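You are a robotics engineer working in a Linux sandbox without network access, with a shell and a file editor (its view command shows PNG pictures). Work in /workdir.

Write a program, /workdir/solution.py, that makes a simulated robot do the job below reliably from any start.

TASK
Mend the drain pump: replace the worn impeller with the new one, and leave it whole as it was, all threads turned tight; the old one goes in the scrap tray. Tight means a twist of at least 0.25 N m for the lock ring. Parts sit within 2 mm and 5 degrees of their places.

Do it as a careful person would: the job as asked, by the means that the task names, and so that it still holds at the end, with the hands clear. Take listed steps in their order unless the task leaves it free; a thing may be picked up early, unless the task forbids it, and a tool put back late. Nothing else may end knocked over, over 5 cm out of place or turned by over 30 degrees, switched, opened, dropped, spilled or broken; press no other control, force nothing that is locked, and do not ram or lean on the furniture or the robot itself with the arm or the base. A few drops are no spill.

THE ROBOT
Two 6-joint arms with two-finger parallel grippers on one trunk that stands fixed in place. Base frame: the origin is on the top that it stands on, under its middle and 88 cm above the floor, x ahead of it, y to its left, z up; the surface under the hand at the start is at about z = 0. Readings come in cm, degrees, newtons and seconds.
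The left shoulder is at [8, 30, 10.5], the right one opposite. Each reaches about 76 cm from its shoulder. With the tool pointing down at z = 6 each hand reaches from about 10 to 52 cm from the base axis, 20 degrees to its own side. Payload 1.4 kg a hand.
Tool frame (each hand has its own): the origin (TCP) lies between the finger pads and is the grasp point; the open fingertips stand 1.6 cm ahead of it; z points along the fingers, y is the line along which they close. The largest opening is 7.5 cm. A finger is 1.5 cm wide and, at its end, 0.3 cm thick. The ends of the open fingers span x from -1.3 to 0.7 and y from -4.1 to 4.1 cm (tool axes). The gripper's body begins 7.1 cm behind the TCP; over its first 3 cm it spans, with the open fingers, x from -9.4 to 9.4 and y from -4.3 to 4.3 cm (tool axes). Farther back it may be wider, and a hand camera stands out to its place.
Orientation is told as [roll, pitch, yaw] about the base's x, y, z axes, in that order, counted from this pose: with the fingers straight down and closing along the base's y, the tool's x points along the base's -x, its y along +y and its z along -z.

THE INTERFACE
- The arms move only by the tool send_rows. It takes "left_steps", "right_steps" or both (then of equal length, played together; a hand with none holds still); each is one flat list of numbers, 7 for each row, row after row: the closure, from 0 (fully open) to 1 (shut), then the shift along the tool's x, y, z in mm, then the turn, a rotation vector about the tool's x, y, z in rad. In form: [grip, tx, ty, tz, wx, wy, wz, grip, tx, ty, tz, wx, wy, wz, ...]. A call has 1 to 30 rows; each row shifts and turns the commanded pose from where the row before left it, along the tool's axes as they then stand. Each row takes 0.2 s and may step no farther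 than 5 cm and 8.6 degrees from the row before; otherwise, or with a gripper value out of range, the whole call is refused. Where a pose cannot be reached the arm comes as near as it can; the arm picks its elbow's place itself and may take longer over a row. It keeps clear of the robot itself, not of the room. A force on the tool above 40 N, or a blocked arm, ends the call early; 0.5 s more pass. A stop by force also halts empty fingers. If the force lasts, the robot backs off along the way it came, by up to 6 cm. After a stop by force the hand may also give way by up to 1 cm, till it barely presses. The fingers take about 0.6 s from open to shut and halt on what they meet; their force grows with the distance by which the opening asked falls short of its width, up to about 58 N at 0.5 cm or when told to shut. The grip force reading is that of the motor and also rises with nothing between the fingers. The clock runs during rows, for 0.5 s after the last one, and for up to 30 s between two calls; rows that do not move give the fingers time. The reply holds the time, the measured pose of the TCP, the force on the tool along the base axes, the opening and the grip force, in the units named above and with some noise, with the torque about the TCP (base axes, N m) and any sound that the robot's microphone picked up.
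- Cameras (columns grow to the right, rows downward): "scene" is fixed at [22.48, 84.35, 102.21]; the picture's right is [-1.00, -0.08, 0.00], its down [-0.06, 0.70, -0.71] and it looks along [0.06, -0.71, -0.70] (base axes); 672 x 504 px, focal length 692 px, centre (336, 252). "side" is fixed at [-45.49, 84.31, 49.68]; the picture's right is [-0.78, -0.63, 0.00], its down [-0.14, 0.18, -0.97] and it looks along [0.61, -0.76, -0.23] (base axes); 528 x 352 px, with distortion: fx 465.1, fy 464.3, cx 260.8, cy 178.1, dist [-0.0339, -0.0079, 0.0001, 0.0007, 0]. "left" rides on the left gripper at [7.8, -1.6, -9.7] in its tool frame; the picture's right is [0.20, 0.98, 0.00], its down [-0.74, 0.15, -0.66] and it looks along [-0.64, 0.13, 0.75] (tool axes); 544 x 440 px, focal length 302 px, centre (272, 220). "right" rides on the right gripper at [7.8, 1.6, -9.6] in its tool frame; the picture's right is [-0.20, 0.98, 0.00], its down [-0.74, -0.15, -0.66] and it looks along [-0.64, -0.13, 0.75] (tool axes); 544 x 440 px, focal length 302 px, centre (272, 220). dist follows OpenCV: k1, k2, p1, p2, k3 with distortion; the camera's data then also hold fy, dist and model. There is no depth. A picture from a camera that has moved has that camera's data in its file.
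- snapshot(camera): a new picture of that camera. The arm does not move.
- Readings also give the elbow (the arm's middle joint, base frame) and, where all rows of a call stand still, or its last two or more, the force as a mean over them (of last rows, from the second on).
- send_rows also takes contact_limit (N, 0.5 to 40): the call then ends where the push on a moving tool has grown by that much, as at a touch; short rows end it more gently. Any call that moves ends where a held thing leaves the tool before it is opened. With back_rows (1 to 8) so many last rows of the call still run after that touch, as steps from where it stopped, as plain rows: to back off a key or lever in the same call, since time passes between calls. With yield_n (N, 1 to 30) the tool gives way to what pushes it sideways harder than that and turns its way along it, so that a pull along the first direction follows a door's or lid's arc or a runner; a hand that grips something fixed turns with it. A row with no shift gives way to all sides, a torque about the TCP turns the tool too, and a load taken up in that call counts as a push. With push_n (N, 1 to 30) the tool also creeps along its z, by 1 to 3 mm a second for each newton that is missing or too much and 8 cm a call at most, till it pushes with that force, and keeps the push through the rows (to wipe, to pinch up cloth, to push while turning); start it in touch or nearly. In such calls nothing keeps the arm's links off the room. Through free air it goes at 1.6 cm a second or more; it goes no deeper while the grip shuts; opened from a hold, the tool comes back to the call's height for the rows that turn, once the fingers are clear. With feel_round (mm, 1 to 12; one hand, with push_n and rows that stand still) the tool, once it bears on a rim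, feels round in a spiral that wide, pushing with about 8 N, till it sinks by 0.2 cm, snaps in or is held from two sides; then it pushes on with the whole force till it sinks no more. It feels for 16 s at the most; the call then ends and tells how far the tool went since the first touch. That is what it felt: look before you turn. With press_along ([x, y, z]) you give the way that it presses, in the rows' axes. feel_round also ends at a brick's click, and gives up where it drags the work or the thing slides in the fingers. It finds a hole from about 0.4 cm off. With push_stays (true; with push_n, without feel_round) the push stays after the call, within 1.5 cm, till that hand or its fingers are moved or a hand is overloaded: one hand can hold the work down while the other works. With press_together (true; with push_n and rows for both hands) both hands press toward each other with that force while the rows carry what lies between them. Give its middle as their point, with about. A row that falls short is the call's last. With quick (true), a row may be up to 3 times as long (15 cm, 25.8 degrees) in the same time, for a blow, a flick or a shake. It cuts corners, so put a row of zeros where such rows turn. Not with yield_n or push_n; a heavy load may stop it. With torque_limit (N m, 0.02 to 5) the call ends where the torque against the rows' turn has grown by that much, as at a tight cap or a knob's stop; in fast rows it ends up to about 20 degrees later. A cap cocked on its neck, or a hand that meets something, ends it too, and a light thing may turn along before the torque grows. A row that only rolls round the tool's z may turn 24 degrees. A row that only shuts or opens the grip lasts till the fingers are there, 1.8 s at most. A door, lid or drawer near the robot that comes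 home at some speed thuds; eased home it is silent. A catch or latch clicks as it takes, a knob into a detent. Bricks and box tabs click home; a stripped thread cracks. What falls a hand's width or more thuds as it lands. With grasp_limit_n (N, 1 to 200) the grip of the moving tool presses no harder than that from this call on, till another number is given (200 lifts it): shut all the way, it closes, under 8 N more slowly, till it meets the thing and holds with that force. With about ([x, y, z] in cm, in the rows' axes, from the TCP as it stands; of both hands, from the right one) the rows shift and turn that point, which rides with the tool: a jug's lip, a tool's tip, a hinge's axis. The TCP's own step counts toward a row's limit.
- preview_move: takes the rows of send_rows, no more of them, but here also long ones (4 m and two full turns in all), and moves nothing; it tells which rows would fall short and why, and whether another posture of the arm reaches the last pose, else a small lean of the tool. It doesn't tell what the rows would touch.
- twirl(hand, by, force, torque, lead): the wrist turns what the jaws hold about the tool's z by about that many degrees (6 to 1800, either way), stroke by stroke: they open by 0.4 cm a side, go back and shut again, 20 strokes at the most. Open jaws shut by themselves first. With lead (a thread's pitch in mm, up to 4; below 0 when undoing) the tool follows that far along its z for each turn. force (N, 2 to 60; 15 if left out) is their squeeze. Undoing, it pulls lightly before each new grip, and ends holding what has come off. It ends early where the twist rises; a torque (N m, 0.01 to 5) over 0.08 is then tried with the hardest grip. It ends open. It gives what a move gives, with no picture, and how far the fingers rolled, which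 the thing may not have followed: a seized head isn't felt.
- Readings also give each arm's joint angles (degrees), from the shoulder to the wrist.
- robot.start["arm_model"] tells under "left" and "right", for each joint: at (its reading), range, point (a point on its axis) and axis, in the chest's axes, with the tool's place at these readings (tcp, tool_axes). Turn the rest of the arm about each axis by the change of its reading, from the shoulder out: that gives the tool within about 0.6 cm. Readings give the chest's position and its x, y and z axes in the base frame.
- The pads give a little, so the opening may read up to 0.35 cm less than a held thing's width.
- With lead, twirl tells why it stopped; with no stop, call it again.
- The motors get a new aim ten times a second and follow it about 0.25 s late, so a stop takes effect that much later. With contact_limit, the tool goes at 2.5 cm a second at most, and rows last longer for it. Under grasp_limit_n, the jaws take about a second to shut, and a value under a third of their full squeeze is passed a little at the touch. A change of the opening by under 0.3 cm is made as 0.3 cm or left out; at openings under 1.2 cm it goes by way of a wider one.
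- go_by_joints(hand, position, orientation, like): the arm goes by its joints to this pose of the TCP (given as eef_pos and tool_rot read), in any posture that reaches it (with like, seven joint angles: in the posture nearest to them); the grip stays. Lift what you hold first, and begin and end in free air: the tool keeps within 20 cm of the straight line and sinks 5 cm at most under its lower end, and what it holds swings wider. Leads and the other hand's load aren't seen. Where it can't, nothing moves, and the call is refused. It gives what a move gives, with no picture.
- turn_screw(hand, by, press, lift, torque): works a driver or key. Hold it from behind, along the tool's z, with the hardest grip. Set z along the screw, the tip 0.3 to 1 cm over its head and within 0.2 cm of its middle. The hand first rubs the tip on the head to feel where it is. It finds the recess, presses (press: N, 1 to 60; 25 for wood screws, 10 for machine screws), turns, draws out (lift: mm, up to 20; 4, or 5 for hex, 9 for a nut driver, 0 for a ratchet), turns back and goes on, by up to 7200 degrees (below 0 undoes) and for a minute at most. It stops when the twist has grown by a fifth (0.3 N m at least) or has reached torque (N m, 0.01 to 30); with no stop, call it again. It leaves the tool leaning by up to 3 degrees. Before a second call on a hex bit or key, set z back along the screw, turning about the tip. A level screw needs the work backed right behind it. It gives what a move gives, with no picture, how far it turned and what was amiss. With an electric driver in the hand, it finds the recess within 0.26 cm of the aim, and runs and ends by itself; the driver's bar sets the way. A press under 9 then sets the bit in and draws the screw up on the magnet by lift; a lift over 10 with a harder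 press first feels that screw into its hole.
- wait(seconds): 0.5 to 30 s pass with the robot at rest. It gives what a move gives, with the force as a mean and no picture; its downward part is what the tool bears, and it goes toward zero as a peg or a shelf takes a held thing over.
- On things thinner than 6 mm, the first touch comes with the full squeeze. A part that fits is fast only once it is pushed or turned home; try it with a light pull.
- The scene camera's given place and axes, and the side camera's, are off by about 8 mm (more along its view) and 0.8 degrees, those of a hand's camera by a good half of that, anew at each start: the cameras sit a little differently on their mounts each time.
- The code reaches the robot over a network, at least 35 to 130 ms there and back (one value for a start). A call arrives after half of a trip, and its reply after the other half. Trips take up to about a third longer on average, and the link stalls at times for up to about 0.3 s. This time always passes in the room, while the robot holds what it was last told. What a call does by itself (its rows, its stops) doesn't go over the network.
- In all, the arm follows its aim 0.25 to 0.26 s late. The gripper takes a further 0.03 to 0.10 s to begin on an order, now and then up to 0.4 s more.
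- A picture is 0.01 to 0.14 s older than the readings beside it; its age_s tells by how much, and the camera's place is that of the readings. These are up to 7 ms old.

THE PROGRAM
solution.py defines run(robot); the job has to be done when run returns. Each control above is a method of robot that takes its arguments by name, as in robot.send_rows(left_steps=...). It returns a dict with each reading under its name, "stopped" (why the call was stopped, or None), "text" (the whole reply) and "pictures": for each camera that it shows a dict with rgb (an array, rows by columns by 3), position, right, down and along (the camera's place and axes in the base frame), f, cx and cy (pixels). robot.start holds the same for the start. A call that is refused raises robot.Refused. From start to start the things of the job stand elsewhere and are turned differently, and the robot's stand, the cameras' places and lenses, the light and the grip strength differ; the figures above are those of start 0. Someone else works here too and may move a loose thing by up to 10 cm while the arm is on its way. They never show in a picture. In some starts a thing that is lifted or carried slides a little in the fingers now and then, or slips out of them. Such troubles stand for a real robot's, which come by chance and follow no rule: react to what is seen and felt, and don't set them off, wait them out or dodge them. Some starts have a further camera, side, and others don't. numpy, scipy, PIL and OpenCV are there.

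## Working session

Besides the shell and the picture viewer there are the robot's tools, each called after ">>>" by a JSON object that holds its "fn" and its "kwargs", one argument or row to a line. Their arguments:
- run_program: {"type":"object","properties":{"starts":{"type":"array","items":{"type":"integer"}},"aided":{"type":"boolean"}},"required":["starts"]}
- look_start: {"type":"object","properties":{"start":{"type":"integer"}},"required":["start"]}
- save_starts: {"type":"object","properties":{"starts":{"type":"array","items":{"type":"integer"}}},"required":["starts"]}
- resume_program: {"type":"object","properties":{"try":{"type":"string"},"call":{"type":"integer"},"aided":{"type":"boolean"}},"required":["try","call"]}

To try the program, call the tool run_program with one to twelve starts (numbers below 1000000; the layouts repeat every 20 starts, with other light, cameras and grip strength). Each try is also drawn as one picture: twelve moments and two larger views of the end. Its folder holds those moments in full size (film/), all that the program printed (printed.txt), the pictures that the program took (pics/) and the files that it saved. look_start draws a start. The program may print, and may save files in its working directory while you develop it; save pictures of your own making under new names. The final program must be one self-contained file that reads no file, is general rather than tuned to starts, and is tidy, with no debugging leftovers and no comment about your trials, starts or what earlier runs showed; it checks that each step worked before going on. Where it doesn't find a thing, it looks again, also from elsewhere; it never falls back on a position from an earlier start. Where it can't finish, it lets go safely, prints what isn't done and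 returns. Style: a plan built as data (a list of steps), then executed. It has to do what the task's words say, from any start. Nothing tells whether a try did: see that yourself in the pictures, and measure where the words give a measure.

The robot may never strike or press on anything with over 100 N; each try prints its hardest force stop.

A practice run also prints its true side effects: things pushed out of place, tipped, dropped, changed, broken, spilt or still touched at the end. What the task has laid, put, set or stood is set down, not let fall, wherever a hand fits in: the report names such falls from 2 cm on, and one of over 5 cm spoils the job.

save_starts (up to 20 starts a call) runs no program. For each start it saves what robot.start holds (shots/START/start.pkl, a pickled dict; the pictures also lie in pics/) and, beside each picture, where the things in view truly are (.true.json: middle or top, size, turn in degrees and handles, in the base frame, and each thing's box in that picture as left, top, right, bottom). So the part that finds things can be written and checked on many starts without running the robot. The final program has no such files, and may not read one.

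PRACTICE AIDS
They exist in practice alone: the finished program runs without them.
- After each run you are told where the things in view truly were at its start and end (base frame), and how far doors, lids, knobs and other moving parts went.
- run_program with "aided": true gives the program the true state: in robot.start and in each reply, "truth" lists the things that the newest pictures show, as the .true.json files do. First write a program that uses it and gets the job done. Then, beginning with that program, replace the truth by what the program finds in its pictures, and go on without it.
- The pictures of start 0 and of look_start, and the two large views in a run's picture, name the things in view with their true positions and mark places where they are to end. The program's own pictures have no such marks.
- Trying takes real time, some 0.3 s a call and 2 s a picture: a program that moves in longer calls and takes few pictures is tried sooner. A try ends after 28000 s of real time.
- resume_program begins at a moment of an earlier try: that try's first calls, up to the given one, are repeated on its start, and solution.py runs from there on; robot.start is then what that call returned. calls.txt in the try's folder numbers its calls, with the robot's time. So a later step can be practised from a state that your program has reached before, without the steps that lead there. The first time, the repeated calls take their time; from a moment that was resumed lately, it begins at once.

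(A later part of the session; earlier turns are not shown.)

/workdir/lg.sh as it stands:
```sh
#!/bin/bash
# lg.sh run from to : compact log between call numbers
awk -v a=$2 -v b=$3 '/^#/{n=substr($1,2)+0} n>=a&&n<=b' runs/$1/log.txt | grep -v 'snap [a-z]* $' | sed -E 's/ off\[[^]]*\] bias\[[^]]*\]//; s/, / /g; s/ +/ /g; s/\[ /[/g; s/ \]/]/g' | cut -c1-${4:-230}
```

View /workdir/v/a.png

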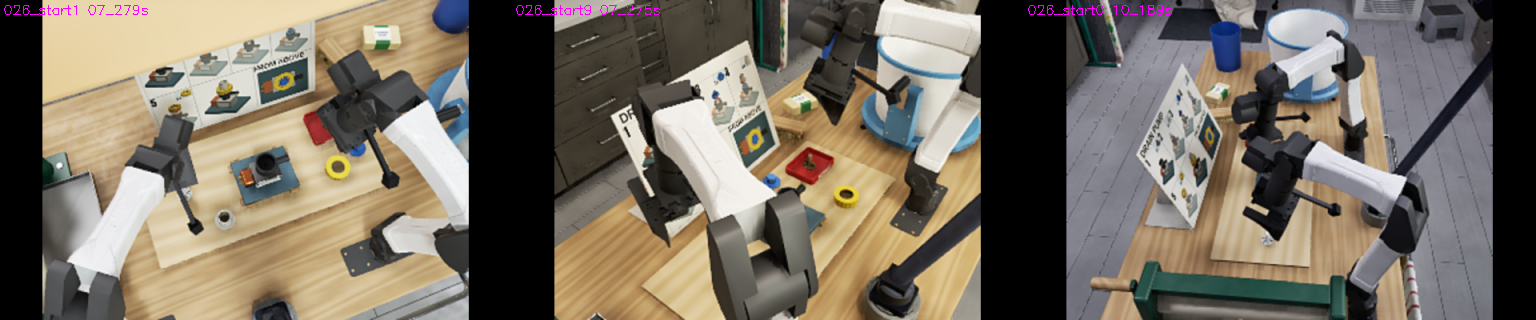

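```bash
cd /workdir; grep '^==' runs/026_start1/log.txt | cut -c1-50; ls runs/026_start1/*.pkl | xargs -n1 basename | tr '\n' ' '; ./lg.sh 026_start1 290 430 170 | grep -v -E 'File|\^|sight_pump|close_on/go|snap (left|right)|relax|grip n3'
```

```text
== 0 find the pump 0s [ 0.   -0.15  0.   -0.15  0.
== 1 find the scrap tray 5s [ 0.11  0.24 -0.09 -0.
== 2 measure the left hand against the pump 10s [ 
== 3 find the new impeller 22s [ 0.12 -0.11 -0.12 
== 4 undo the lock ring 26s [ 0.12 -0.11 -0.12 -0.
== 5 set the lock ring aside 304s [ 0.    0.09 -0.
== 6 set the inlet cover aside 364s [ 0.   -0.13 -
== 7 set the coin trap aside 422s [-0.04 -0.07 -0.
== 8 put the worn impeller in the scrap tray 472s 
== 9 fit the new impeller 515s [ 0.03 -0.25 -0.25 
== 10 fit the coin trap 591s [ 0.01 -0.11 -0.26  0
== 11 fit the inlet cover 668s [-0.01 -0.11 -0.32 
== 12 put the lock ring on 722s [ 0.01 -0.04 -0.39
== 13 turn the lock ring tight 784s [-0.01 -0.14 -
== 14 clear the hands 1465s [ 0.   -0.15  0.   -0.
ck00_0.pkl ck01_2.pkl ck02_4.pkl ck03_11.pkl ck04_13.pkl ck05_78.pkl ck06_99.pkl ck07_124.pkl ck08_145.pkl ck09_167.pkl ck10_200.pkl ck11_240.pkl ck12_269.pkl ck13_294.pkl ck14_423.pkl #293 t432 r lower_onto_pump/let_go/go n7 p[31.75 -9.21 19.53] F[-2.5 -1.4 -3.4] T[0.03 -0.07 -0.01] g7.47/0.0 
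 sight_seated [0.02 0.03 10.57] ax[-0.4 0.4]
== 13 turn the lock ring tight 784s [-0.01 -0.14 -0.27 0.04 -0. 0. 0.24 0.95 1.07 0.94 0.66 0.75]
#295 t434 r round_ring/travel/go n6 p[31.69 -9.35 19.21] F[-2.3 -2.7 -2.7] T[0.05 -0.02 0.07] g7.47/0.0 
#297 t436 r tighten_ring/round_ring/go n6 p[31.62 -9.38 15.31] F[0.4 -0.3 0.9] T[0.0 0.01 0.05] g7.47/0.0 
#299 t438 r tighten_ring/round_ring/go n4 p[31.64 -9.19 12.82] F[-2.3 -3.3 -2.3] T[0.06 -0.02 0.04] g7.47/0.0 
#301 t444 r tighten_ring/swing/go n24 p[31.41 -9.1 12.99] F[3.1 2.1 1.5] T[0.02 0.04 -0.02] g7.47/0.1 
 sight_seated [-0.01 0.07 10.5] ax[0.5 0.5]
#303 t445 r tighten_ring/grip_ring/go n3 p[31.56 -8.98 13.33] F[-1.7 -2.1 -1.1] T[0.07 0.01 0.02] g7.47/0.1 
#306 t453 r tighten_ring/swing/go n24 p[31.69 -9.27 13.02] F[-3.9 -2.4 -0.3] T[-0.11 -0.04 0.09] g5.76/41.3 R[32.0 -10.0 11.5]y-152t0 
#309 t461 r tighten_ring/swing/go n24 p[31.6 -9.05 12.97] F[2.2 2.8 1.6] T[-0.05 0.04 -0.07] g7.46/0.0 
 sight_seated [-0.01 0.08 10.4] ax[0.3 0.5]
#311 t462 r tighten_ring/grip_ring/go n3 p[31.53 -8.99 13.12] F[1.2 1.0 -0.8] T[-0.02 -0.04 -0.01] g7.46/0.0 
#314 t473 r tighten_ring/swing/go n24 p[31.6 -9.3 12.69] F[-4.4 -3.5 -0.2] T[0.03 -0.24 0.09] g5.79/40.6 R[32.0 -10.0 11.4]y99t0 
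#317 t481 r tighten_ring/swing/go n24 p[31.61 -8.97 12.92] F[1.4 2.2 2.0] T[-0.04 -0.02 -0.05] g7.5/0.0 
 sight_seated [-0.02 0.07 10.32] ax[0.6 0.6]
#319 t482 r tighten_ring/grip_ring/go n3 p[31.56 -9.0 12.85] F[2.5 2.1 2.6] T[-0.01 0.05 0.02] g7.5/0.0 
#322 t492 r tighten_ring/swing/go n25 p[31.64 -9.31 12.43] F[-4.5 -4.0 0.6] T[0.08 -0.23 0.15] g5.78/42.2 T[32.0 -10.0 11.6]y-90t0 R[32.0 -10.0 11.3]y-10t0 
#325 t500 r tighten_ring/swing/go n24 p[31.6 -8.99 12.79] F[2.6 2.8 1.6] T[-0.02 0.02 -0.04] g7.49/0.1 
 sight_seated [-0.01 0.07 10.22] ax[0.3 0.5]
#327 t502 r tighten_ring/grip_ring/go n3 p[31.49 -9.05 12.77] F[1.6 2.6 2.1] T[-0.05 0.02 -0.07] g7.49/0.1 
#330 t514 r tighten_ring/swing/go n25 p[31.67 -9.26 12.35] F[-2.0 -1.6 -0.2] T[0.02 -0.05 0.11] g5.79/40.6 C[32.0 -10.1 13.0]y-89t0 R[32.0 -10.0 11.2]y-119t0 
#333 t522 r tighten_ring/swing/go n24 p[31.65 -8.91 12.76] F[2.1 1.9 1.7] T[-0.04 -0.04 -0.01] g7.5/0.1 
 sight_seated [-0.02 0.07 10.13] ax[0.6 0.2]
#335 t524 r tighten_ring/grip_ring/go n3 p[31.41 -9.01 12.69] F[2.1 3.3 1.2] T[-0.04 -0.03 -0.02] g7.5/0.0 
#338 t536 r tighten_ring/swing/go n24 p[31.67 -9.24 12.29] F[-2.5 -3.4 0.8] T[0.2 0.02 0.11] g5.78/41.8 R[32.0 -10.0 11.1]y133t0 
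#341 t544 r tighten_ring/swing/go n24 p[31.53 -8.95 12.67] F[1.9 2.3 2.0] T[-0.02 0.05 -0.03] g7.49/0.1 
 sight_seated [-0. 0.06 10.05] ax[0.1 0.7]
#343 t545 r tighten_ring/grip_ring/go n3 p[31.5 -8.99 12.67] F[-0.8 -1.8 -2.2] T[0.03 -0.04 -0.02] g7.49/0.0 
#346 t556 r tighten_ring/swing/go n24 p[31.65 -9.25 12.29] F[-2.3 -1.8 -0.9] T[0.03 0.2 0.09] g5.73/41.8 R[32.0 -10.0 11.1]y25t0 
#349 t564 r tighten_ring/swing/go n24 p[31.56 -8.96 12.56] F[2.4 2.9 1.3] T[-0.04 0.02 -0.04] g7.5/0.1 
 sight_seated [-0.01 0.07 9.95] ax[0.2 0.6]
#351 t565 r tighten_ring/grip_ring/go n3 p[31.56 -9.01 12.53] F[-0.2 -0.2 -1.1] T[0.02 -0.01 0.04] g7.5/0.1 
#354 t574 r tighten_ring/swing/go n24 p[31.61 -9.18 12.19] F[0.5 0.2 -0.7] T[-0.06 0.1 -0.1] g5.79/41.2 R[32.0 -10.0 11.0]y-61t0 stopped in row 19 : the torque grew by th
#355 t576 r attempt/tighten_ring/wind_tight n4 p[31.58 -9.13 12.2] F[1.5 -0.6 0.5] T[0.19 0.41 0.06] g5.79/42.0 
#356 t577 r attempt/tighten_ring/wind_tight n4 p[31.58 -9.17 12.19] F[0.1 -1.4 -0.8] T[0.14 0.34 0.17] g5.79/42.2 
#357 t579 r attempt/tighten_ring/wind_tight n4 p[31.59 -9.13 12.21] F[3.5 -0.2 1.2] T[0.16 0.42 0.24] g5.79/41.6 C[32.0 -10.1 13.0]y-90t0 R[32.0 -10.0 11.0]y-62t0 
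#358 t580 r attempt/tighten_ring/wind_tight n4 p[31.49 -9.17 12.18] F[0.5 -2.6 0.0] T[0.25 0.52 0.26] g5.79/42.4 
#359 t582 r attempt/tighten_ring/wind_tight n4 p[31.56 -9.1 12.19] F[1.0 -3.5 0.4] T[0.2 0.48 0.37] g5.79/42.0 C[31.9 -10.1 13.0]y-91t0 R[32.0 -10.0 11.0]y-63t0 
#360 t583 r attempt/tighten_ring/wind_tight n4 p[31.48 -9.1 12.21] F[2.7 -2.5 -0.1] T[0.3 0.6 0.35] g5.79/41.6 T[32.0 -10.0 11.6]y-91t0 C[31.9 -10.0 13.0]y-92t0 R[32.0 -1
#361 t584 r attempt/tighten_ring/wind_tight n4 p[31.47 -9.09 12.21] F[3.9 -2.4 1.6] T[0.41 0.65 0.39] g5.79/42.3 C[31.9 -10.0 13.0]y-93t0 R[32.0 -10.0 11.0]y-65t0 
#362 t586 r attempt/tighten_ring/wind_tight n4 p[31.44 -9.08 12.22] F[5.2 -1.6 1.3] T[0.34 0.66 0.44] g5.79/41.6 T[32.0 -10.0 11.6]y-92t0 C[31.9 -10.0 13.0]y-94t0 R[32.0 
#363 t587 r attempt/tighten_ring/wind_tight n4 p[31.4 -9.09 12.21] F[4.2 -5.1 0.1] T[0.66 0.66 0.4] g5.79/41.8 T[31.9 -10.0 11.6]y-92t0 C[31.9 -10.1 13.0]y-95t0 N[31.9 -1
#364 t589 r attempt/tighten_ring/wind_tight n4 p[31.38 -9.03 12.21] F[4.8 -1.9 1.6] T[0.5 0.67 0.42] g5.79/41.5 T[31.9 -10.0 11.6]y-93t0 C[31.9 -10.1 13.0]y-96t0 R[31.9 -
#365 t590 r attempt/tighten_ring/wind_tight n4 p[31.33 -9.08 12.2] F[1.9 -5.1 0.3] T[0.63 0.68 0.48] g5.79/41.1 C[31.9 -10.1 13.0]y-97t0 R[31.9 -10.0 11.0]y-69t0 
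#366 t592 r attempt/tighten_ring/wind_tight n4 p[31.36 -8.99 12.24] F[6.5 -3.1 2.0] T[0.59 0.74 0.46] g5.79/42.0 T[31.9 -10.0 11.6]y-94t0 C[31.8 -10.1 13.0]y-98t0 R[31.9 
#369 t599 r tighten_ring/swing/go n21 p[31.51 -9.03 12.38] F[2.4 2.6 1.4] T[-0.06 0.03 -0.06] g7.49/0.0 
 sight_seated [0. 0.04 9.93] ax[0.1 0.9]
#371 t600 r tighten_ring/grip_ring/go n3 p[31.64 -8.89 12.41] F[1.3 -0.7 -0.5] T[-0.03 0.04 0.05] g7.49/0.1 
#374 t604 r tighten_ring/swing/go n25 p[31.58 -9.02 12.35] F[-0.9 -0.9 -0.9] T[0.72 -0.72 -0.23] g5.78/41.3 R[31.9 -10.0 11.0]y-74t0 stopped in row 3 : the torque grew by
#375 t606 r attempt/tighten_ring/wind_tight n4 p[31.6 -9.05 12.36] F[1.2 1.7 0.8] T[0.02 -0.04 -0.07] g5.78/42.5 
#376 t607 r attempt/tighten_ring/wind_tight n4 p[31.55 -9.0 12.35] F[0.9 0.9 0.6] T[0.0 0.07 0.04] g5.78/42.2 
#377 t608 r attempt/tighten_ring/wind_tight n4 p[31.6 -9.07 12.36] F[2.2 1.2 3.1] T[-0.11 0.13 0.13] g5.78/41.7 
#378 t610 r attempt/tighten_ring/wind_tight n4 p[31.52 -9.05 12.31] F[0.1 -0.9 0.2] T[-0.05 0.05 0.23] g5.78/41.9 
#379 t611 r attempt/tighten_ring/wind_tight n4 p[31.56 -9.06 12.35] F[1.0 -0.2 -0.4] T[-0.26 0.12 0.35] g5.78/42.0 
#380 t613 r attempt/tighten_ring/wind_tight n4 p[31.48 -9.04 12.32] F[3.4 1.4 0.8] T[-0.62 0.63 0.37] g5.78/41.7 C[31.9 -10.1 13.0]y-99t0 R[31.9 -10.0 11.0]y-75t0 
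#381 t614 r attempt/tighten_ring/wind_tight n4 p[31.57 -9.14 12.34] F[3.4 1.3 0.6] T[-0.72 0.7 0.43] g5.78/42.3 
#382 t616 r attempt/tighten_ring/wind_tight n4 p[31.48 -9.03 12.33] F[5.0 2.4 -0.5] T[-0.69 0.76 0.48] g5.78/42.0 T[31.9 -10.0 11.6]y-95t0 C[31.9 -10.1 13.0]y-100t0 R[31.
#383 t617 r attempt/tighten_ring/wind_tight n4 p[31.53 -9.19 12.34] F[5.2 4.1 0.6] T[-0.79 0.8 0.48] g5.78/42.0 C[31.9 -10.1 13.0]y-101t0 
#384 t618 r attempt/tighten_ring/wind_tight n4 p[31.45 -9.08 12.33] F[4.7 1.9 1.0] T[-0.82 0.87 0.58] g5.78/42.2 C[31.8 -10.1 13.0]y-101t0 R[31.9 -10.0 11.0]y-77t0 
#385 t620 r attempt/tighten_ring/wind_tight n4 p[31.5 -9.2 12.34] F[5.2 3.8 1.8] T[-0.84 0.8 0.46] g5.78/41.6 T[31.9 -10.0 11.6]y-96t0 C[31.8 -10.1 13.0]y-102t0 R[31.9 -1
#386 t621 r attempt/tighten_ring/wind_tight n4 p[31.39 -9.13 12.35] F[5.7 3.9 1.8] T[-0.78 0.87 0.57] g5.78/41.9 T[31.9 -10.1 11.6]y-96t0 C[31.8 -10.1 13.0]y-103t0 
#389 t625 r tighten_ring/swing/go n4 p[31.43 -8.78 12.38] F[2.1 1.6 1.4] T[0.02 -0.07 -0.03] g7.47/0.0 
 sight_seated [-0.02 0.06 9.9] ax[0.4 0.2]
#391 t627 r tighten_ring/grip_ring/go n3 p[31.45 -8.85 12.35] F[-2.4 -3.3 -1.2] T[0.03 -0.04 0.03] g7.47/0.1 
#394 t631 r tighten_ring/swing/go n25 p[31.43 -8.93 12.41] F[0.4 -0.1 1.7] T[0.53 -0.34 0.1] g5.78/42.6 T[31.9 -10.0 11.6]y-96t0 R[31.9 -10.0 11.0]y-79t0 P[31.9 -10.0 5.9
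#395 t632 r attempt/tighten_ring/wind_tight n4 p[31.42 -8.93 12.42] F[1.6 0.3 1.7] T[0.2 -0.13 0.22] g5.78/42.0 
#396 t634 r attempt/tighten_ring/wind_tight n4 p[31.42 -8.93 12.42] F[2.0 2.0 3.3] T[-0.15 0.19 0.29] g5.78/42.0 
#397 t635 r attempt/tighten_ring/wind_tight n4 p[31.46 -8.99 12.39] F[2.4 1.9 2.2] T[-0.45 0.45 0.35] g5.78/42.0 
#398 t636 r attempt/tighten_ring/wind_tight n4 p[31.4 -8.92 12.42] F[2.1 1.7 -0.1] T[-0.38 0.37 0.47] g5.78/41.9 
#399 t638 r attempt/tighten_ring/wind_tight n4 p[31.44 -8.97 12.43] F[4.6 3.3 5.0] T[-0.49 0.48 0.57] g5.78/42.3 T[31.9 -10.0 11.6]y-97t0 C[31.9 -10.1 13.0]y-104t0 R[31.9
#400 t639 r attempt/tighten_ring/wind_tight n4 p[31.38 -8.95 12.4] F[3.1 3.1 2.2] T[-0.54 0.48 0.46] g5.78/41.9 T[31.9 -10.1 11.6]y-97t0 
#401 t641 r attempt/tighten_ring/wind_tight n4 p[31.42 -9.0 12.42] F[4.8 3.2 1.4] T[-0.63 0.5 0.58] g5.78/41.9 C[31.9 -10.1 13.0]y-105t0 R[31.9 -10.0 11.0]y-81t0 
#402 t642 r attempt/tighten_ring/wind_tight n4 p[31.37 -9.01 12.37] F[4.7 1.8 0.4] T[-0.71 0.55 0.46] g5.78/42.0 
#403 t644 r attempt/tighten_ring/wind_tight n4 p[31.42 -9.06 12.38] F[3.3 0.9 -2.0] T[-0.74 0.56 0.54] g5.78/42.1 C[31.9 -10.1 13.0]y-106t0 
#404 t645 r attempt/tighten_ring/wind_tight n4 p[31.38 -9.0 12.38] F[4.1 2.0 -0.2] T[-0.68 0.57 0.44] g5.78/41.3 T[31.9 -10.1 11.6]y-98t0 R[31.9 -10.0 11.0]y-82t0 
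#405 t646 r attempt/tighten_ring/wind_tight n4 p[31.41 -9.02 12.4] F[3.9 4.1 1.1] T[-0.75 0.54 0.61] g5.78/42.5 
#406 t648 r attempt/tighten_ring/wind_tight n4 p[31.38 -9.05 12.4] F[4.1 2.7 0.9] T[-0.76 0.56 0.45] g5.78/42.2 C[31.9 -10.1 13.0]y-107t0 R[31.9 -10.0 11.0]y-83t0 
#409 t651 r tighten_ring/swing/go n3 p[31.49 -8.76 12.4] F[0.8 0.5 0.0] T[-0.01 -0.05 -0.05] g7.49/0.2 
 sight_seated [-0.01 0.05 9.9] ax[-0. 0.6]
#411 t653 r tighten_ring/grip_ring/go n3 p[31.56 -8.96 12.43] F[0.1 0.5 -0.9] T[0.0 -0.04 0.05] g7.49/0.1 
#414 t656 r tighten_ring/swing/go n25 p[31.44 -8.97 12.35] F[-0.8 0.1 1.1] T[0.39 -0.28 0.02] g5.78/41.5 stopped in row 3 : the torque grew by the amount asked; RESET
#415 t658 r attempt/tighten_ring/wind_tight n4 p[31.46 -8.99 12.36] F[1.0 1.7 2.3] T[0.12 -0.07 0.12] g5.78/41.8 
#416 t659 r attempt/tighten_ring/wind_tight n4 p[31.41 -8.95 12.35] F[1.3 0.0 0.7] T[-0.01 0.04 0.25] g5.78/41.6 
#417 t661 r attempt/tighten_ring/wind_tight n4 p[31.45 -9.01 12.34] F[1.8 1.1 1.3] T[-0.31 0.28 0.36] g5.78/41.6 
#418 t662 r attempt/tighten_ring/wind_tight n4 p[31.42 -9.0 12.33] F[1.6 0.5 0.7] T[-0.48 0.44 0.39] g5.78/42.3 S[38.9 -30.0 2.0]y-90t0 
#419 t664 r attempt/tighten_ring/wind_tight n4 p[31.42 -9.0 12.35] F[3.4 1.6 -0.5] T[-0.55 0.52 0.56] g5.78/41.7 C[31.9 -10.1 13.0]y-108t0 R[31.9 -10.0 11.0]y-84t0 
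#420 t665 r attempt/tighten_ring/wind_tight n4 p[31.42 -9.02 12.35] F[3.0 2.4 2.2] T[-0.54 0.51 0.54] g5.78/41.9 T[31.9 -10.1 11.6]y-99t0 
 sight_seated [0.02 0.03 9.94] ax[0.4 1.]
== 14 clear the hands 1465s [0. -0.15 0. -0.15 0. 0. 0.25 1. 0.99 0.88 0.64 0.91]
#424 t674 r withdraw/travel/go n30 p[27.37 -25.01 20.27] F[0.8 0.9 2.3] T[0.03 0.05 0.06] g7.49/0.0 
#425 t675 r withdraw/travel/go n3 p[27.36 -25.0 20.27] F[1.5 0.5 2.1] T[-0.01 0.02 0.04] g7.49/0.1 
```

```bash
cd /workdir; for s in 1 9; do echo "== $s"; grep -E 'wind_tight|tighten_ring/swing.*(stopped|g5)' runs/026_start$s/log.txt | sed -E 's/ t[0-9]+ r [a-z_\/]+ n[0-9]+ p\[[^]]*\]//; s/, / /g' | cut -c1-250; done | head -70
```

```text
== 1
#306 F[-3.9 -2.4 -0.3] T[-0.11 -0.04 0.09] g5.76/41.3 R[32.0 -10.0 11.5]y-152t0 
#314 F[-4.4 -3.5 -0.2] T[0.03 -0.24 0.09] g5.79/40.6 R[32.0 -10.0 11.4]y99t0 
#322 F[-4.5 -4.0 0.6] T[0.08 -0.23 0.15] g5.78/42.2 T[32.0 -10.0 11.6]y-90t0 R[32.0 -10.0 11.3]y-10t0 
#330 F[-2.0 -1.6 -0.2] T[0.02 -0.05 0.11] g5.79/40.6 C[32.0 -10.1 13.0]y-89t0 R[32.0 -10.0 11.2]y-119t0 
#338 F[-2.5 -3.4 0.8] T[0.2 0.02 0.11] g5.78/41.8 R[32.0 -10.0 11.1]y133t0 
#346 F[-2.3 -1.8 -0.9] T[0.03 0.2 0.09] g5.73/41.8 R[32.0 -10.0 11.1]y25t0 
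#354 F[0.5 0.2 -0.7] T[-0.06 0.1 -0.1] g5.79/41.2 R[32.0 -10.0 11.0]y-61t0 stopped in row 19 : the torque grew by the amount asked; RESET
#355 F[1.5 -0.6 0.5] T[0.19 0.41 0.06] g5.79/42.0  
#356 F[0.1 -1.4 -0.8] T[0.14 0.34 0.17] g5.79/42.2  
#357 F[3.5 -0.2 1.2] T[0.16 0.42 0.24] g5.79/41.6 C[32.0 -10.1 13.0]y-90t0 R[32.0 -10.0 11.0]y-62t0 
#358 F[0.5 -2.6 0.0] T[0.25 0.52 0.26] g5.79/42.4  
#359 F[1.0 -3.5 0.4] T[0.2 0.48 0.37] g5.79/42.0 C[31.9 -10.1 13.0]y-91t0 R[32.0 -10.0 11.0]y-63t0 
#360 F[2.7 -2.5 -0.1] T[0.3 0.6 0.35] g5.79/41.6 T[32.0 -10.0 11.6]y-91t0 C[31.9 -10.0 13.0]y-92t0 R[32.0 -10.0 11.0]y-64t0 
#361 F[3.9 -2.4 1.6] T[0.41 0.65 0.39] g5.79/42.3 C[31.9 -10.0 13.0]y-93t0 R[32.0 -10.0 11.0]y-65t0 
#362 F[5.2 -1.6 1.3] T[0.34 0.66 0.44] g5.79/41.6 T[32.0 -10.0 11.6]y-92t0 C[31.9 -10.0 13.0]y-94t0 R[32.0 -10.0 11.0]y-66t0 
#363 F[4.2 -5.1 0.1] T[0.66 0.66 0.4] g5.79/41.8 T[31.9 -10.0 11.6]y-92t0 C[31.9 -10.1 13.0]y-95t0 N[31.9 -10.0 10.3]y-129t0 R[31.9 -10.0 11.0]y-67t0 P[31.9 -10.0 5.9]y-90t0 
#364 F[4.8 -1.9 1.6] T[0.5 0.67 0.42] g5.79/41.5 T[31.9 -10.0 11.6]y-93t0 C[31.9 -10.1 13.0]y-96t0 R[31.9 -10.0 11.0]y-68t0 
#365 F[1.9 -5.1 0.3] T[0.63 0.68 0.48] g5.79/41.1 C[31.9 -10.1 13.0]y-97t0 R[31.9 -10.0 11.0]y-69t0 
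#366 F[6.5 -3.1 2.0] T[0.59 0.74 0.46] g5.79/42.0 T[31.9 -10.0 11.6]y-94t0 C[31.8 -10.1 13.0]y-98t0 R[31.9 -10.0 11.0]y-70t0 
#374 F[-0.9 -0.9 -0.9] T[0.72 -0.72 -0.23] g5.78/41.3 R[31.9 -10.0 11.0]y-74t0 stopped in row 3 : the torque grew by the amount asked; RESET
#375 F[1.2 1.7 0.8] T[0.02 -0.04 -0.07] g5.78/42.5  
#376 F[0.9 0.9 0.6] T[0.0 0.07 0.04] g5.78/42.2  
#377 F[2.2 1.2 3.1] T[-0.11 0.13 0.13] g5.78/41.7  
#378 F[0.1 -0.9 0.2] T[-0.05 0.05 0.23] g5.78/41.9  
#379 F[1.0 -0.2 -0.4] T[-0.26 0.12 0.35] g5.78/42.0  
#380 F[3.4 1.4 0.8] T[-0.62 0.63 0.37] g5.78/41.7 C[31.9 -10.1 13.0]y-99t0 R[31.9 -10.0 11.0]y-75t0 
#381 F[3.4 1.3 0.6] T[-0.72 0.7 0.43] g5.78/42.3  
#382 F[5.0 2.4 -0.5] T[-0.69 0.76 0.48] g5.78/42.0 T[31.9 -10.0 11.6]y-95t0 C[31.9 -10.1 13.0]y-100t0 R[31.9 -10.0 11.0]y-76t0 
#383 F[5.2 4.1 0.6] T[-0.79 0.8 0.48] g5.78/42.0 C[31.9 -10.1 13.0]y-101t0 
#384 F[4.7 1.9 1.0] T[-0.82 0.87 0.58] g5.78/42.2 C[31.8 -10.1 13.0]y-101t0 R[31.9 -10.0 11.0]y-77t0 
#385 F[5.2 3.8 1.8] T[-0.84 0.8 0.46] g5.78/41.6 T[31.9 -10.0 11.6]y-96t0 C[31.8 -10.1 13.0]y-102t0 R[31.9 -10.0 11.0]y-78t0 
#386 F[5.7 3.9 1.8] T[-0.78 0.87 0.57] g5.78/41.9 T[31.9 -10.1 11.6]y-96t0 C[31.8 -10.1 13.0]y-103t0 
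#394 F[0.4 -0.1 1.7] T[0.53 -0.34 0.1] g5.78/42.6 T[31.9 -10.0 11.6]y-96t0 R[31.9 -10.0 11.0]y-79t0 P[31.9 -10.0 5.9]y-91t0 stopped in row 3 : the torque grew by the amount asked; RESET
#395 F[1.6 0.3 1.7] T[0.2 -0.13 0.22] g5.78/42.0  
#396 F[2.0 2.0 3.3] T[-0.15 0.19 0.29] g5.78/42.0  
#397 F[2.4 1.9 2.2] T[-0.45 0.45 0.35] g5.78/42.0  
#398 F[2.1 1.7 -0.1] T[-0.38 0.37 0.47] g5.78/41.9  
#399 F[4.6 3.3 5.0] T[-0.49 0.48 0.57] g5.78/42.3 T[31.9 -10.0 11.6]y-97t0 C[31.9 -10.1 13.0]y-104t0 R[31.9 -10.0 11.0]y-80t0 
#400 F[3.1 3.1 2.2] T[-0.54 0.48 0.46] g5.78/41.9 T[31.9 -10.1 11.6]y-97t0 
#401 F[4.8 3.2 1.4] T[-0.63 0.5 0.58] g5.78/41.9 C[31.9 -10.1 13.0]y-105t0 R[31.9 -10.0 11.0]y-81t0 
#402 F[4.7 1.8 0.4] T[-0.71 0.55 0.46] g5.78/42.0  
#403 F[3.3 0.9 -2.0] T[-0.74 0.56 0.54] g5.78/42.1 C[31.9 -10.1 13.0]y-106t0 
#404 F[4.1 2.0 -0.2] T[-0.68 0.57 0.44] g5.78/41.3 T[31.9 -10.1 11.6]y-98t0 R[31.9 -10.0 11.0]y-82t0 
#405 F[3.9 4.1 1.1] T[-0.75 0.54 0.61] g5.78/42.5  
#406 F[4.1 2.7 0.9] T[-0.76 0.56 0.45] g5.78/42.2 C[31.9 -10.1 13.0]y-107t0 R[31.9 -10.0 11.0]y-83t0 
#414 F[-0.8 0.1 1.1] T[0.39 -0.28 0.02] g5.78/41.5  stopped in row 3 : the torque grew by the amount asked; RESET
#415 F[1.0 1.7 2.3] T[0.12 -0.07 0.12] g5.78/41.8  
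#416 F[1.3 0.0 0.7] T[-0.01 0.04 0.25] g5.78/41.6  
#417 F[1.8 1.1 1.3] T[-0.31 0.28 0.36] g5.78/41.6  
#418 F[1.6 0.5 0.7] T[-0.48 0.44 0.39] g5.78/42.3 S[38.9 -30.0 2.0]y-90t0 
#419 F[3.4 1.6 -0.5] T[-0.55 0.52 0.56] g5.78/41.7 C[31.9 -10.1 13.0]y-108t0 R[31.9 -10.0 11.0]y-84t0 
#420 F[3.0 2.4 2.2] T[-0.54 0.51 0.54] g5.78/41.9 T[31.9 -10.1 11.6]y-99t0 
== 9
#316 F[2.9 1.3 1.4] T[0.2 0.14 0.1] g5.78/42.7 T[26.9 -5.0 11.6]y-120t0 R[27.0 -5.0 11.5]y-151t0 
#324 F[3.0 -0.3 0.5] T[0.48 0.12 0.05] g5.78/41.9 R[27.0 -5.0 11.4]y100t0 
#332 F[4.6 1.0 0.5] T[0.37 0.34 0.08] g5.78/43.1 R[27.0 -5.0 11.3]y-9t0 
#340 F[4.0 1.1 1.4] T[0.49 0.17 0.08] g5.78/42.8 R[27.0 -5.0 11.2]y-118t0 
#348 F[4.2 0.4 0.7] T[0.49 0.3 0.06] g5.78/42.0 R[27.0 -5.0 11.1]y133t0 
#356 F[4.3 1.4 1.2] T[0.34 0.39 0.07] g5.71/42.7 R[27.0 -5.0 11.1]y24t0 
#364 F[1.1 0.6 -0.6] T[0.07 0.27 -0.12] g5.78/42.8 R[27.0 -5.0 11.0]y-57t0 stopped in row 18 : the torque grew by the amount asked; RESET
#365 F[-0.5 -1.4 0.3] T[0.05 0.06 0.04] g5.78/41.9  
#366 F[-0.3 -2.9 -0.6] T[0.12 0.07 0.12] g5.78/42.7  
#367 F[-0.1 -2.7 0.3] T[0.15 0.2 0.23] g5.78/42.5  
#368 F[1.1 -1.4 -0.9] T[0.19 0.51 0.28] g5.78/42.5 C[27.0 -5.0 13.0]y-88t0 R[27.0 -5.0 11.0]y-58t0 
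#369 F[1.5 -3.1 0.4] T[0.21 0.55 0.31] g5.78/42.2 T[26.9 -5.0 11.6]y-121t0 C[27.0 -5.0 13.0]y-89t0 R[27.0 -5.0 11.0]y-59t0 
#370 F[3.2 -2.3 -0.6] T[0.33 0.6 0.27] g5.78/42.7 C[27.0 -5.0 13.0]y-90t0 R[27.0 -5.0 11.0]y-60t0 
#371 F[7.1 -0.1 3.4] T[0.42 0.71 0.33] g5.78/42.7 C[26.9 -5.0 13.0]y-91t0 R[27.0 -5.0 11.0]y-61t0 
#372 F[5.0 0.8 2.5] T[0.3 0.67 0.36] g5.78/41.7 C[27.0 -5.0 13.0]y-91t0 R[27.0 -5.0 11.0]y-62t0 
#373 F[5.7 -0.8 1.4] T[0.3 0.63 0.36] g5.78/42.4 T[26.9 -5.0 11.6]y-122t0 C[27.0 -5.0 13.0]y-92t0 R[27.0 -5.0 11.0]y-63t0 
```

```bash
cd /workdir; for r in 024_start3 025_start3; do echo "== $r"; grep -E 'tight|script|<module>|^#[0-9]+ t[0-9]+ r  ' runs/$r/log.txt | sed -E 's/ t[0-9]+ r [a-z_\/]+ n[0-9]+ p\[[^]]*\]//; s/, / /g' | cut -c1-200 | tail -45; done; cat x1.py | head -40
```

```text
== 024_start3
== 12 turn the lock ring tight 255s [-0.01 -0.35 -0.3   0.04  0.06  0.11  0.36  1.14  1.01  0.94  0.5   0.76]
#266 F[-0.2 0.4 2.0] T[-0.03 0.02 -0.06] g7.47/0.1  
#268 F[-3.3 -3.2 -1.6] T[0.02 -0.02 -0.03] g7.47/0.0  
#272 F[0.6 1.7 0.8] T[-0.04 0.0 -0.01] g7.47/0.0  
#276 F[3.1 3.2 1.0] T[0.02 0.07 -0.05] g7.51/0.0  
#278 F[3.2 2.8 1.6] T[-0.01 0.01 -0.05] g7.51/0.1  
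#282 F[2.4 2.5 1.6] T[0.0 0.05 -0.04] g7.49/0.0  
#284 F[3.3 2.8 1.6] T[-0.03 0.07 -0.06] g7.49/0.0  
#288 F[3.0 2.6 1.5] T[-0.01 0.06 -0.03] g7.51/0.0  
#290 F[1.0 1.4 0.2] T[0.01 0.04 -0.03] g7.51/0.0  
#294 F[3.2 2.9 1.7] T[-0.04 0.04 -0.04] g7.51/0.0  
#296 F[3.1 3.4 0.8] T[-0.01 0.01 0.01] g7.51/0.0  
#300 F[2.4 1.4 2.0] T[-0.05 0.02 -0.04] g7.45/0.0  
#302 F[2.7 2.3 0.9] T[-0.03 0.03 -0.03] g7.45/0.0  
#306 F[2.2 3.1 0.6] T[-0.01 0.05 -0.05] g7.51/0.0  
#308 F[-0.4 -0.7 0.5] T[-0.04 0.05 0.04] g7.51/0.1  
== 025_start3
#311 t491 r  n3 p[31.93 -5.67 12.07] F[-4.7 -4.9 -0.3] T[0.01 0.04 0.06] g5.8/33.1 R[32.0 -5.0 11.0]y-50t0 
#312 t492 r  n3 p[31.92 -5.69 12.1] F[-2.0 -2.4 -1.0] T[-0.14 0.24 0.12] g5.8/32.8 R[32.0 -5.0 11.0]y-54t0 
#313 t493 r  n3 p[31.95 -5.66 12.09] F[-4.9 -4.3 -0.5] T[-0.02 -0.04 0.17] g5.8/33.0 C[32.0 -4.9 13.0]y-58t0 R[32.0 -5.0 11.0]y-58t0 
#314 t494 r  n3 p[31.94 -5.63 12.12] F[-3.3 -3.5 -2.4] T[-0.12 0.07 0.37] g5.8/33.8 T[32.0 -4.9 11.6]y-88t0 R[32.0 -5.0 11.0]y-60t0 
#315 t495 r  n3 p[31.96 -5.63 12.11] F[-4.2 -4.7 -1.0] T[-0.03 0.14 0.58] g5.8/33.0 R[32.0 -5.0 11.0]y-63t0 
#316 t496 r  n3 p[31.95 -5.62 12.14] F[-1.5 -3.4 -1.0] T[0.05 0.18 0.68] g5.8/33.8 R[32.0 -5.0 11.0]y-64t0 
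#317 t498 r  n3 p[31.99 -5.5 12.13] F[-5.1 -5.2 -0.9] T[-0.02 -0.14 0.59] g5.8/33.0 C[32.0 -4.9 13.0]y-59t0 
#318 t499 r  n3 p[32.04 -5.47 12.16] F[1.0 0.7 2.4] T[-0.04 -0.01 0.6] g5.8/33.2  
#319 t500 r  n3 p[32.03 -5.39 12.12] F[-0.6 -1.3 -0.7] T[-0.04 -0.16 0.52] g5.78/32.4  
#320 t501 r  n3 p[32.05 -5.43 12.14] F[1.0 -0.5 0.1] T[-0.02 0.11 0.74] g5.78/32.9 R[32.0 -5.0 11.0]y-65t0 
#321 t503 r  n3 p[32.04 -5.42 12.12] F[-2.9 -3.7 -1.0] T[0.02 0.14 0.91] g5.78/33.2 T[32.0 -4.9 11.6]y-89t0 C[32.0 -4.9 13.0]y-60t0 
#322 t504 r  n3 p[32.08 -5.36 12.13] F[-3.0 -3.2 -2.6] T[-0.04 0.06 0.87] g5.78/32.7 R[32.0 -5.0 11.0]y-66t0 
#323 t505 r  n3 p[32.11 -5.35 12.17] F[-2.9 -2.3 -2.4] T[0.07 0.09 0.87] g5.74/31.2 R[32.0 -5.0 11.0]y-67t0 
#324 t506 r  n3 p[32.13 -5.37 12.21] F[3.1 1.3 2.8] T[0.03 0.12 1.03] g5.74/31.4 C[32.0 -4.9 13.0]y-61t0 
#325 t507 r  n3 p[32.13 -5.34 12.21] F[0.0 1.6 1.4] T[-0.13 0.06 1.11] g5.76/31.3  
#326 t509 r  n3 p[32.15 -5.35 12.22] F[2.6 2.5 2.8] T[-0.11 0.08 1.3] g5.76/30.9 R[32.0 -5.0 11.0]y-68t0 
#327 t510 r  n3 p[32.15 -5.36 12.21] F[1.9 1.5 1.4] T[0.0 0.14 1.4] g5.76/31.1 T[32.0 -4.9 11.6]y-90t0 C[32.0 -4.9 13.0]y-62t0 R[32.0 -5.0 11.0]y-69t0 
#328 t511 r  n3 p[32.32 -5.17 12.23] F[1.9 2.3 4.3] T[-0.11 0.01 0.92] g5.78/32.7 R[32.0 -5.0 11.0]y-70t0 
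#329 t512 r  n3 p[32.4 -5.17 12.24] F[1.3 1.7 3.9] T[-0.03 0.19 0.82] g5.78/32.1  
#330 t514 r  n3 p[32.6 -5.02 12.27] F[3.0 2.3 3.1] T[-0.06 0.05 0.35] g5.69/32.0  
#331 t515 r  n3 p[32.69 -5.01 12.26] F[3.5 1.8 3.3] T[-0.11 0.09 0.42] g5.65/31.2  
#332 t516 r  n3 p[32.78 -4.96 12.26] F[3.1 1.7 3.0] T[-0.03 0.09 0.46] g5.63/28.8  
rng=np.random.default_rng(1);arm=job.right;L=[]
job.travel(arm,c.standing((*arm.base,19),25)@c.shift(x=33)@c.turn(y=-17)@c.DOWN);q0=arm.angles.copy()
for k in range(120):
    q=arm.angles.copy();size=rng.choice([.25,.5,1.2]);d=rng.normal(0,size,6)-.3*(q-q0)
    f=rng.uniform(.5,1.1);style=k%3;old=c.DEAD_BANDS.copy();rows=[];lead=np.sign(d)*old*f
    seq=[[1.],[.7,.85,.95,1.],[1,1,1,0]][style]
    for s in seq:
        T=arm.links.chain(q+(d+lead)*s if s else q+d)[0];ch=np.linalg.inv(arm.command)@T;n=c.steps_between(arm.command,T,4.5,8);st=arm.command
        for i in range(n):
            fr=c.between(st,T,(i+1)/n);ch=np.linalg.inv(arm.command)@fr;arm.command=fr;rows.append(np.r_[10*ch[:3,3],np.radians(c.turn_vector(ch))])
    arm.send(rows+[np.zeros(6)]*(1 if style==2 else 2));L.append((style,d,lead,arm.angles-q))
pickle.dump(L,open('log.pkl','wb'))
```

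```bash
cd /workdir; cat runs/025_start3/log.txt | sed -E 's/, / /g' | cut -c1-200 | tail -40; ./lg.sh 026_start1 13 40 170 | grep -E 'swing/go|sight_seated'
```

```text
#313 t493 r  n3 p[31.95 -5.66 12.09] F[-4.9 -4.3 -0.5] T[-0.02 -0.04 0.17] g5.8/33.0 C[32.0 -4.9 13.0]y-58t0 R[32.0 -5.0 11.0]y-58t0 
   h 80 j7 -30.9 lag [-0.41  0.41 -0.79 -0.98 -0.29  0.95]
#314 t494 r  n3 p[31.94 -5.63 12.12] F[-3.3 -3.5 -2.4] T[-0.12 0.07 0.37] g5.8/33.8 T[32.0 -4.9 11.6]y-88t0 R[32.0 -5.0 11.0]y-60t0 
   h 76 j7 -28.2 lag [-0.52 -0.29 -0.67 -1.57 -0.49  1.86]
#315 t495 r  n3 p[31.96 -5.63 12.11] F[-4.2 -4.7 -1.0] T[-0.03 0.14 0.58] g5.8/33.0 R[32.0 -5.0 11.0]y-63t0 
   h 72 j7 -26.1 lag [-0.68  0.16 -0.94 -1.51 -0.18  3.39]
#316 t496 r  n3 p[31.95 -5.62 12.14] F[-1.5 -3.4 -1.0] T[0.05 0.18 0.68] g5.8/33.8 R[32.0 -5.0 11.0]y-64t0 
   h 70 j7 -24.8 lag [-0.77 -0.55 -0.39 -1.28 -0.62  3.86]
#317 t498 r  n3 p[31.99 -5.5 12.13] F[-5.1 -5.2 -0.9] T[-0.02 -0.14 0.59] g5.8/33.0 C[32.0 -4.9 13.0]y-59t0 
   h 68 j7 -22.7 lag [-0.76  0.23 -0.5  -1.78 -0.47  3.6 ]
#318 t499 r  n3 p[32.04 -5.47 12.16] F[1.0 0.7 2.4] T[-0.04 -0.01 0.6] g5.8/33.2  
   h 66 j7 -20.9 lag [-0.78 -1.68  1.09 -1.21 -0.19  3.54]
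#319 t500 r  n3 p[32.03 -5.39 12.12] F[-0.6 -1.3 -0.7] T[-0.04 -0.16 0.52] g5.78/32.4  
   h 64 j7 -18.9 lag [-0.81 -0.88  1.07 -1.08 -0.46  3.32]
#320 t501 r  n3 p[32.05 -5.43 12.14] F[1.0 -0.5 0.1] T[-0.02 0.11 0.74] g5.78/32.9 R[32.0 -5.0 11.0]y-65t0 
   h 62 j7 -18.1 lag [-0.89 -1.32  0.8  -0.65 -0.04  4.37]
#321 t503 r  n3 p[32.04 -5.42 12.12] F[-2.9 -3.7 -1.0] T[0.02 0.14 0.91] g5.78/33.2 T[32.0 -4.9 11.6]y-89t0 C[32.0 -4.9 13.0]y-60t0 
   h 60 j7 -17.4 lag [-1.05  0.24 -0.68  0.2  -0.42  5.41]
#322 t504 r  n3 p[32.08 -5.36 12.13] F[-3.0 -3.2 -2.6] T[-0.04 0.06 0.87] g5.78/32.7 R[32.0 -5.0 11.0]y-66t0 
   h 58 j7 -15.4 lag [-1.06  0.19 -1.11  0.39 -0.5   5.28]
#323 t505 r  n3 p[32.11 -5.35 12.17] F[-2.9 -2.3 -2.4] T[0.07 0.09 0.87] g5.74/31.2 R[32.0 -5.0 11.0]y-67t0 
   h 56 j7 -13.6 lag [-0.96 -0.07 -0.28  0.54 -0.42  5.27]
#324 t506 r  n3 p[32.13 -5.37 12.21] F[3.1 1.3 2.8] T[0.03 0.12 1.03] g5.74/31.4 C[32.0 -4.9 13.0]y-61t0 
   h 54 j7 -12.8 lag [-1.16 -1.73  1.24 -1.13 -0.19  6.17]
#325 t507 r  n3 p[32.13 -5.34 12.21] F[0.0 1.6 1.4] T[-0.13 0.06 1.11] g5.76/31.3  
   h 52 j7 -11.8 lag [-1.2  -1.72  1.26 -1.05 -0.47  7.04]
#326 t509 r  n3 p[32.15 -5.35 12.22] F[2.6 2.5 2.8] T[-0.11 0.08 1.3] g5.76/30.9 R[32.0 -5.0 11.0]y-68t0 
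   h 50 j7 -10.9 lag [-1.3  -1.59  1.07 -0.59 -0.13  7.82]
#327 t510 r  n3 p[32.15 -5.36 12.21] F[1.9 1.5 1.4] T[0.0 0.14 1.4] g5.76/31.1 T[32.0 -4.9 11.6]y-90t0 C[32.0 -4.9 13.0]y-62t0 R[32.0 -5.0 11.0]y-69t0 
   h 48 j7 -9.9 lag [-1.38 -1.23  1.09 -0.08 -0.44  8.65]
#328 t511 r  n3 p[32.32 -5.17 12.23] F[1.9 2.3 4.3] T[-0.11 0.01 0.92] g5.78/32.7 R[32.0 -5.0 11.0]y-70t0 
   h 46 j7 -5.4 lag [-1.03 -1.5   1.04  0.38 -0.27  5.89]
#329 t512 r  n3 p[32.4 -5.17 12.24] F[1.3 1.7 3.9] T[-0.03 0.19 0.82] g5.78/32.1  
   h 44 j7 -2.7 lag [-0.92 -0.53  1.07  1.81  0.41  5.  ]
#330 t514 r  n3 p[32.6 -5.02 12.27] F[3.0 2.3 3.1] T[-0.06 0.05 0.35] g5.69/32.0  
   h 42 j7 1.9 lag [-0.52 -0.69  1.16  2.28 -0.52  2.21]
#331 t515 r  n3 p[32.69 -5.01 12.26] F[3.5 1.8 3.3] T[-0.11 0.09 0.42] g5.65/31.2  
   h 40 j7 3.4 lag [-0.48 -0.54  1.17  2.5  -0.43  2.54]
#332 t516 r  n3 p[32.78 -4.96 12.26] F[3.1 1.7 3.0] T[-0.03 0.09 0.46] g5.63/28.8  
   h 38 j7 4.8 lag [-0.56 -0.76  1.38  2.55 -0.65  2.88]
#21 t33 r undo_ring/swing/go n3 p[31.79 -9.29 12.27] F[0.2 0.5 0.6] T[0.04 0.03 0.06] g7.5/0.0 
 sight_seated [0.04 0.01 9.91] ax[0. 0.2]
#26 t43 r undo_ring/swing/go n24 p[31.52 -8.94 12.62] F[2.8 2.8 4.6] T[-0.02 0.33 -0.06] g5.76/41.9 R[32.0 -10.0 11.1]y19t0 
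#29 t51 r undo_ring/swing/go n24 p[31.7 -9.35 12.38] F[-3.5 -3.1 -1.2] T[0.05 -0.02 0.03] g7.46/0.1 
 sight_seated [0.04 0.02 9.96] ax[0.4 0.4]
#34 t60 r undo_ring/swing/go n24 p[31.64 -9.04 12.41] F[3.2 1.9 2.6] T[-0.07 0.27 -0.06] g5.74/41.4 R[32.0 -10.0 11.2]y129t0 
#37 t68 r undo_ring/swing/go n24 p[31.57 -9.34 12.43] F[-2.8 -1.6 -2.0] T[-0.02 -0.03 0.06] g7.5/0.0 
 sight_seated [0.05 0.02 10.06] ax[0.2 0.1]
```

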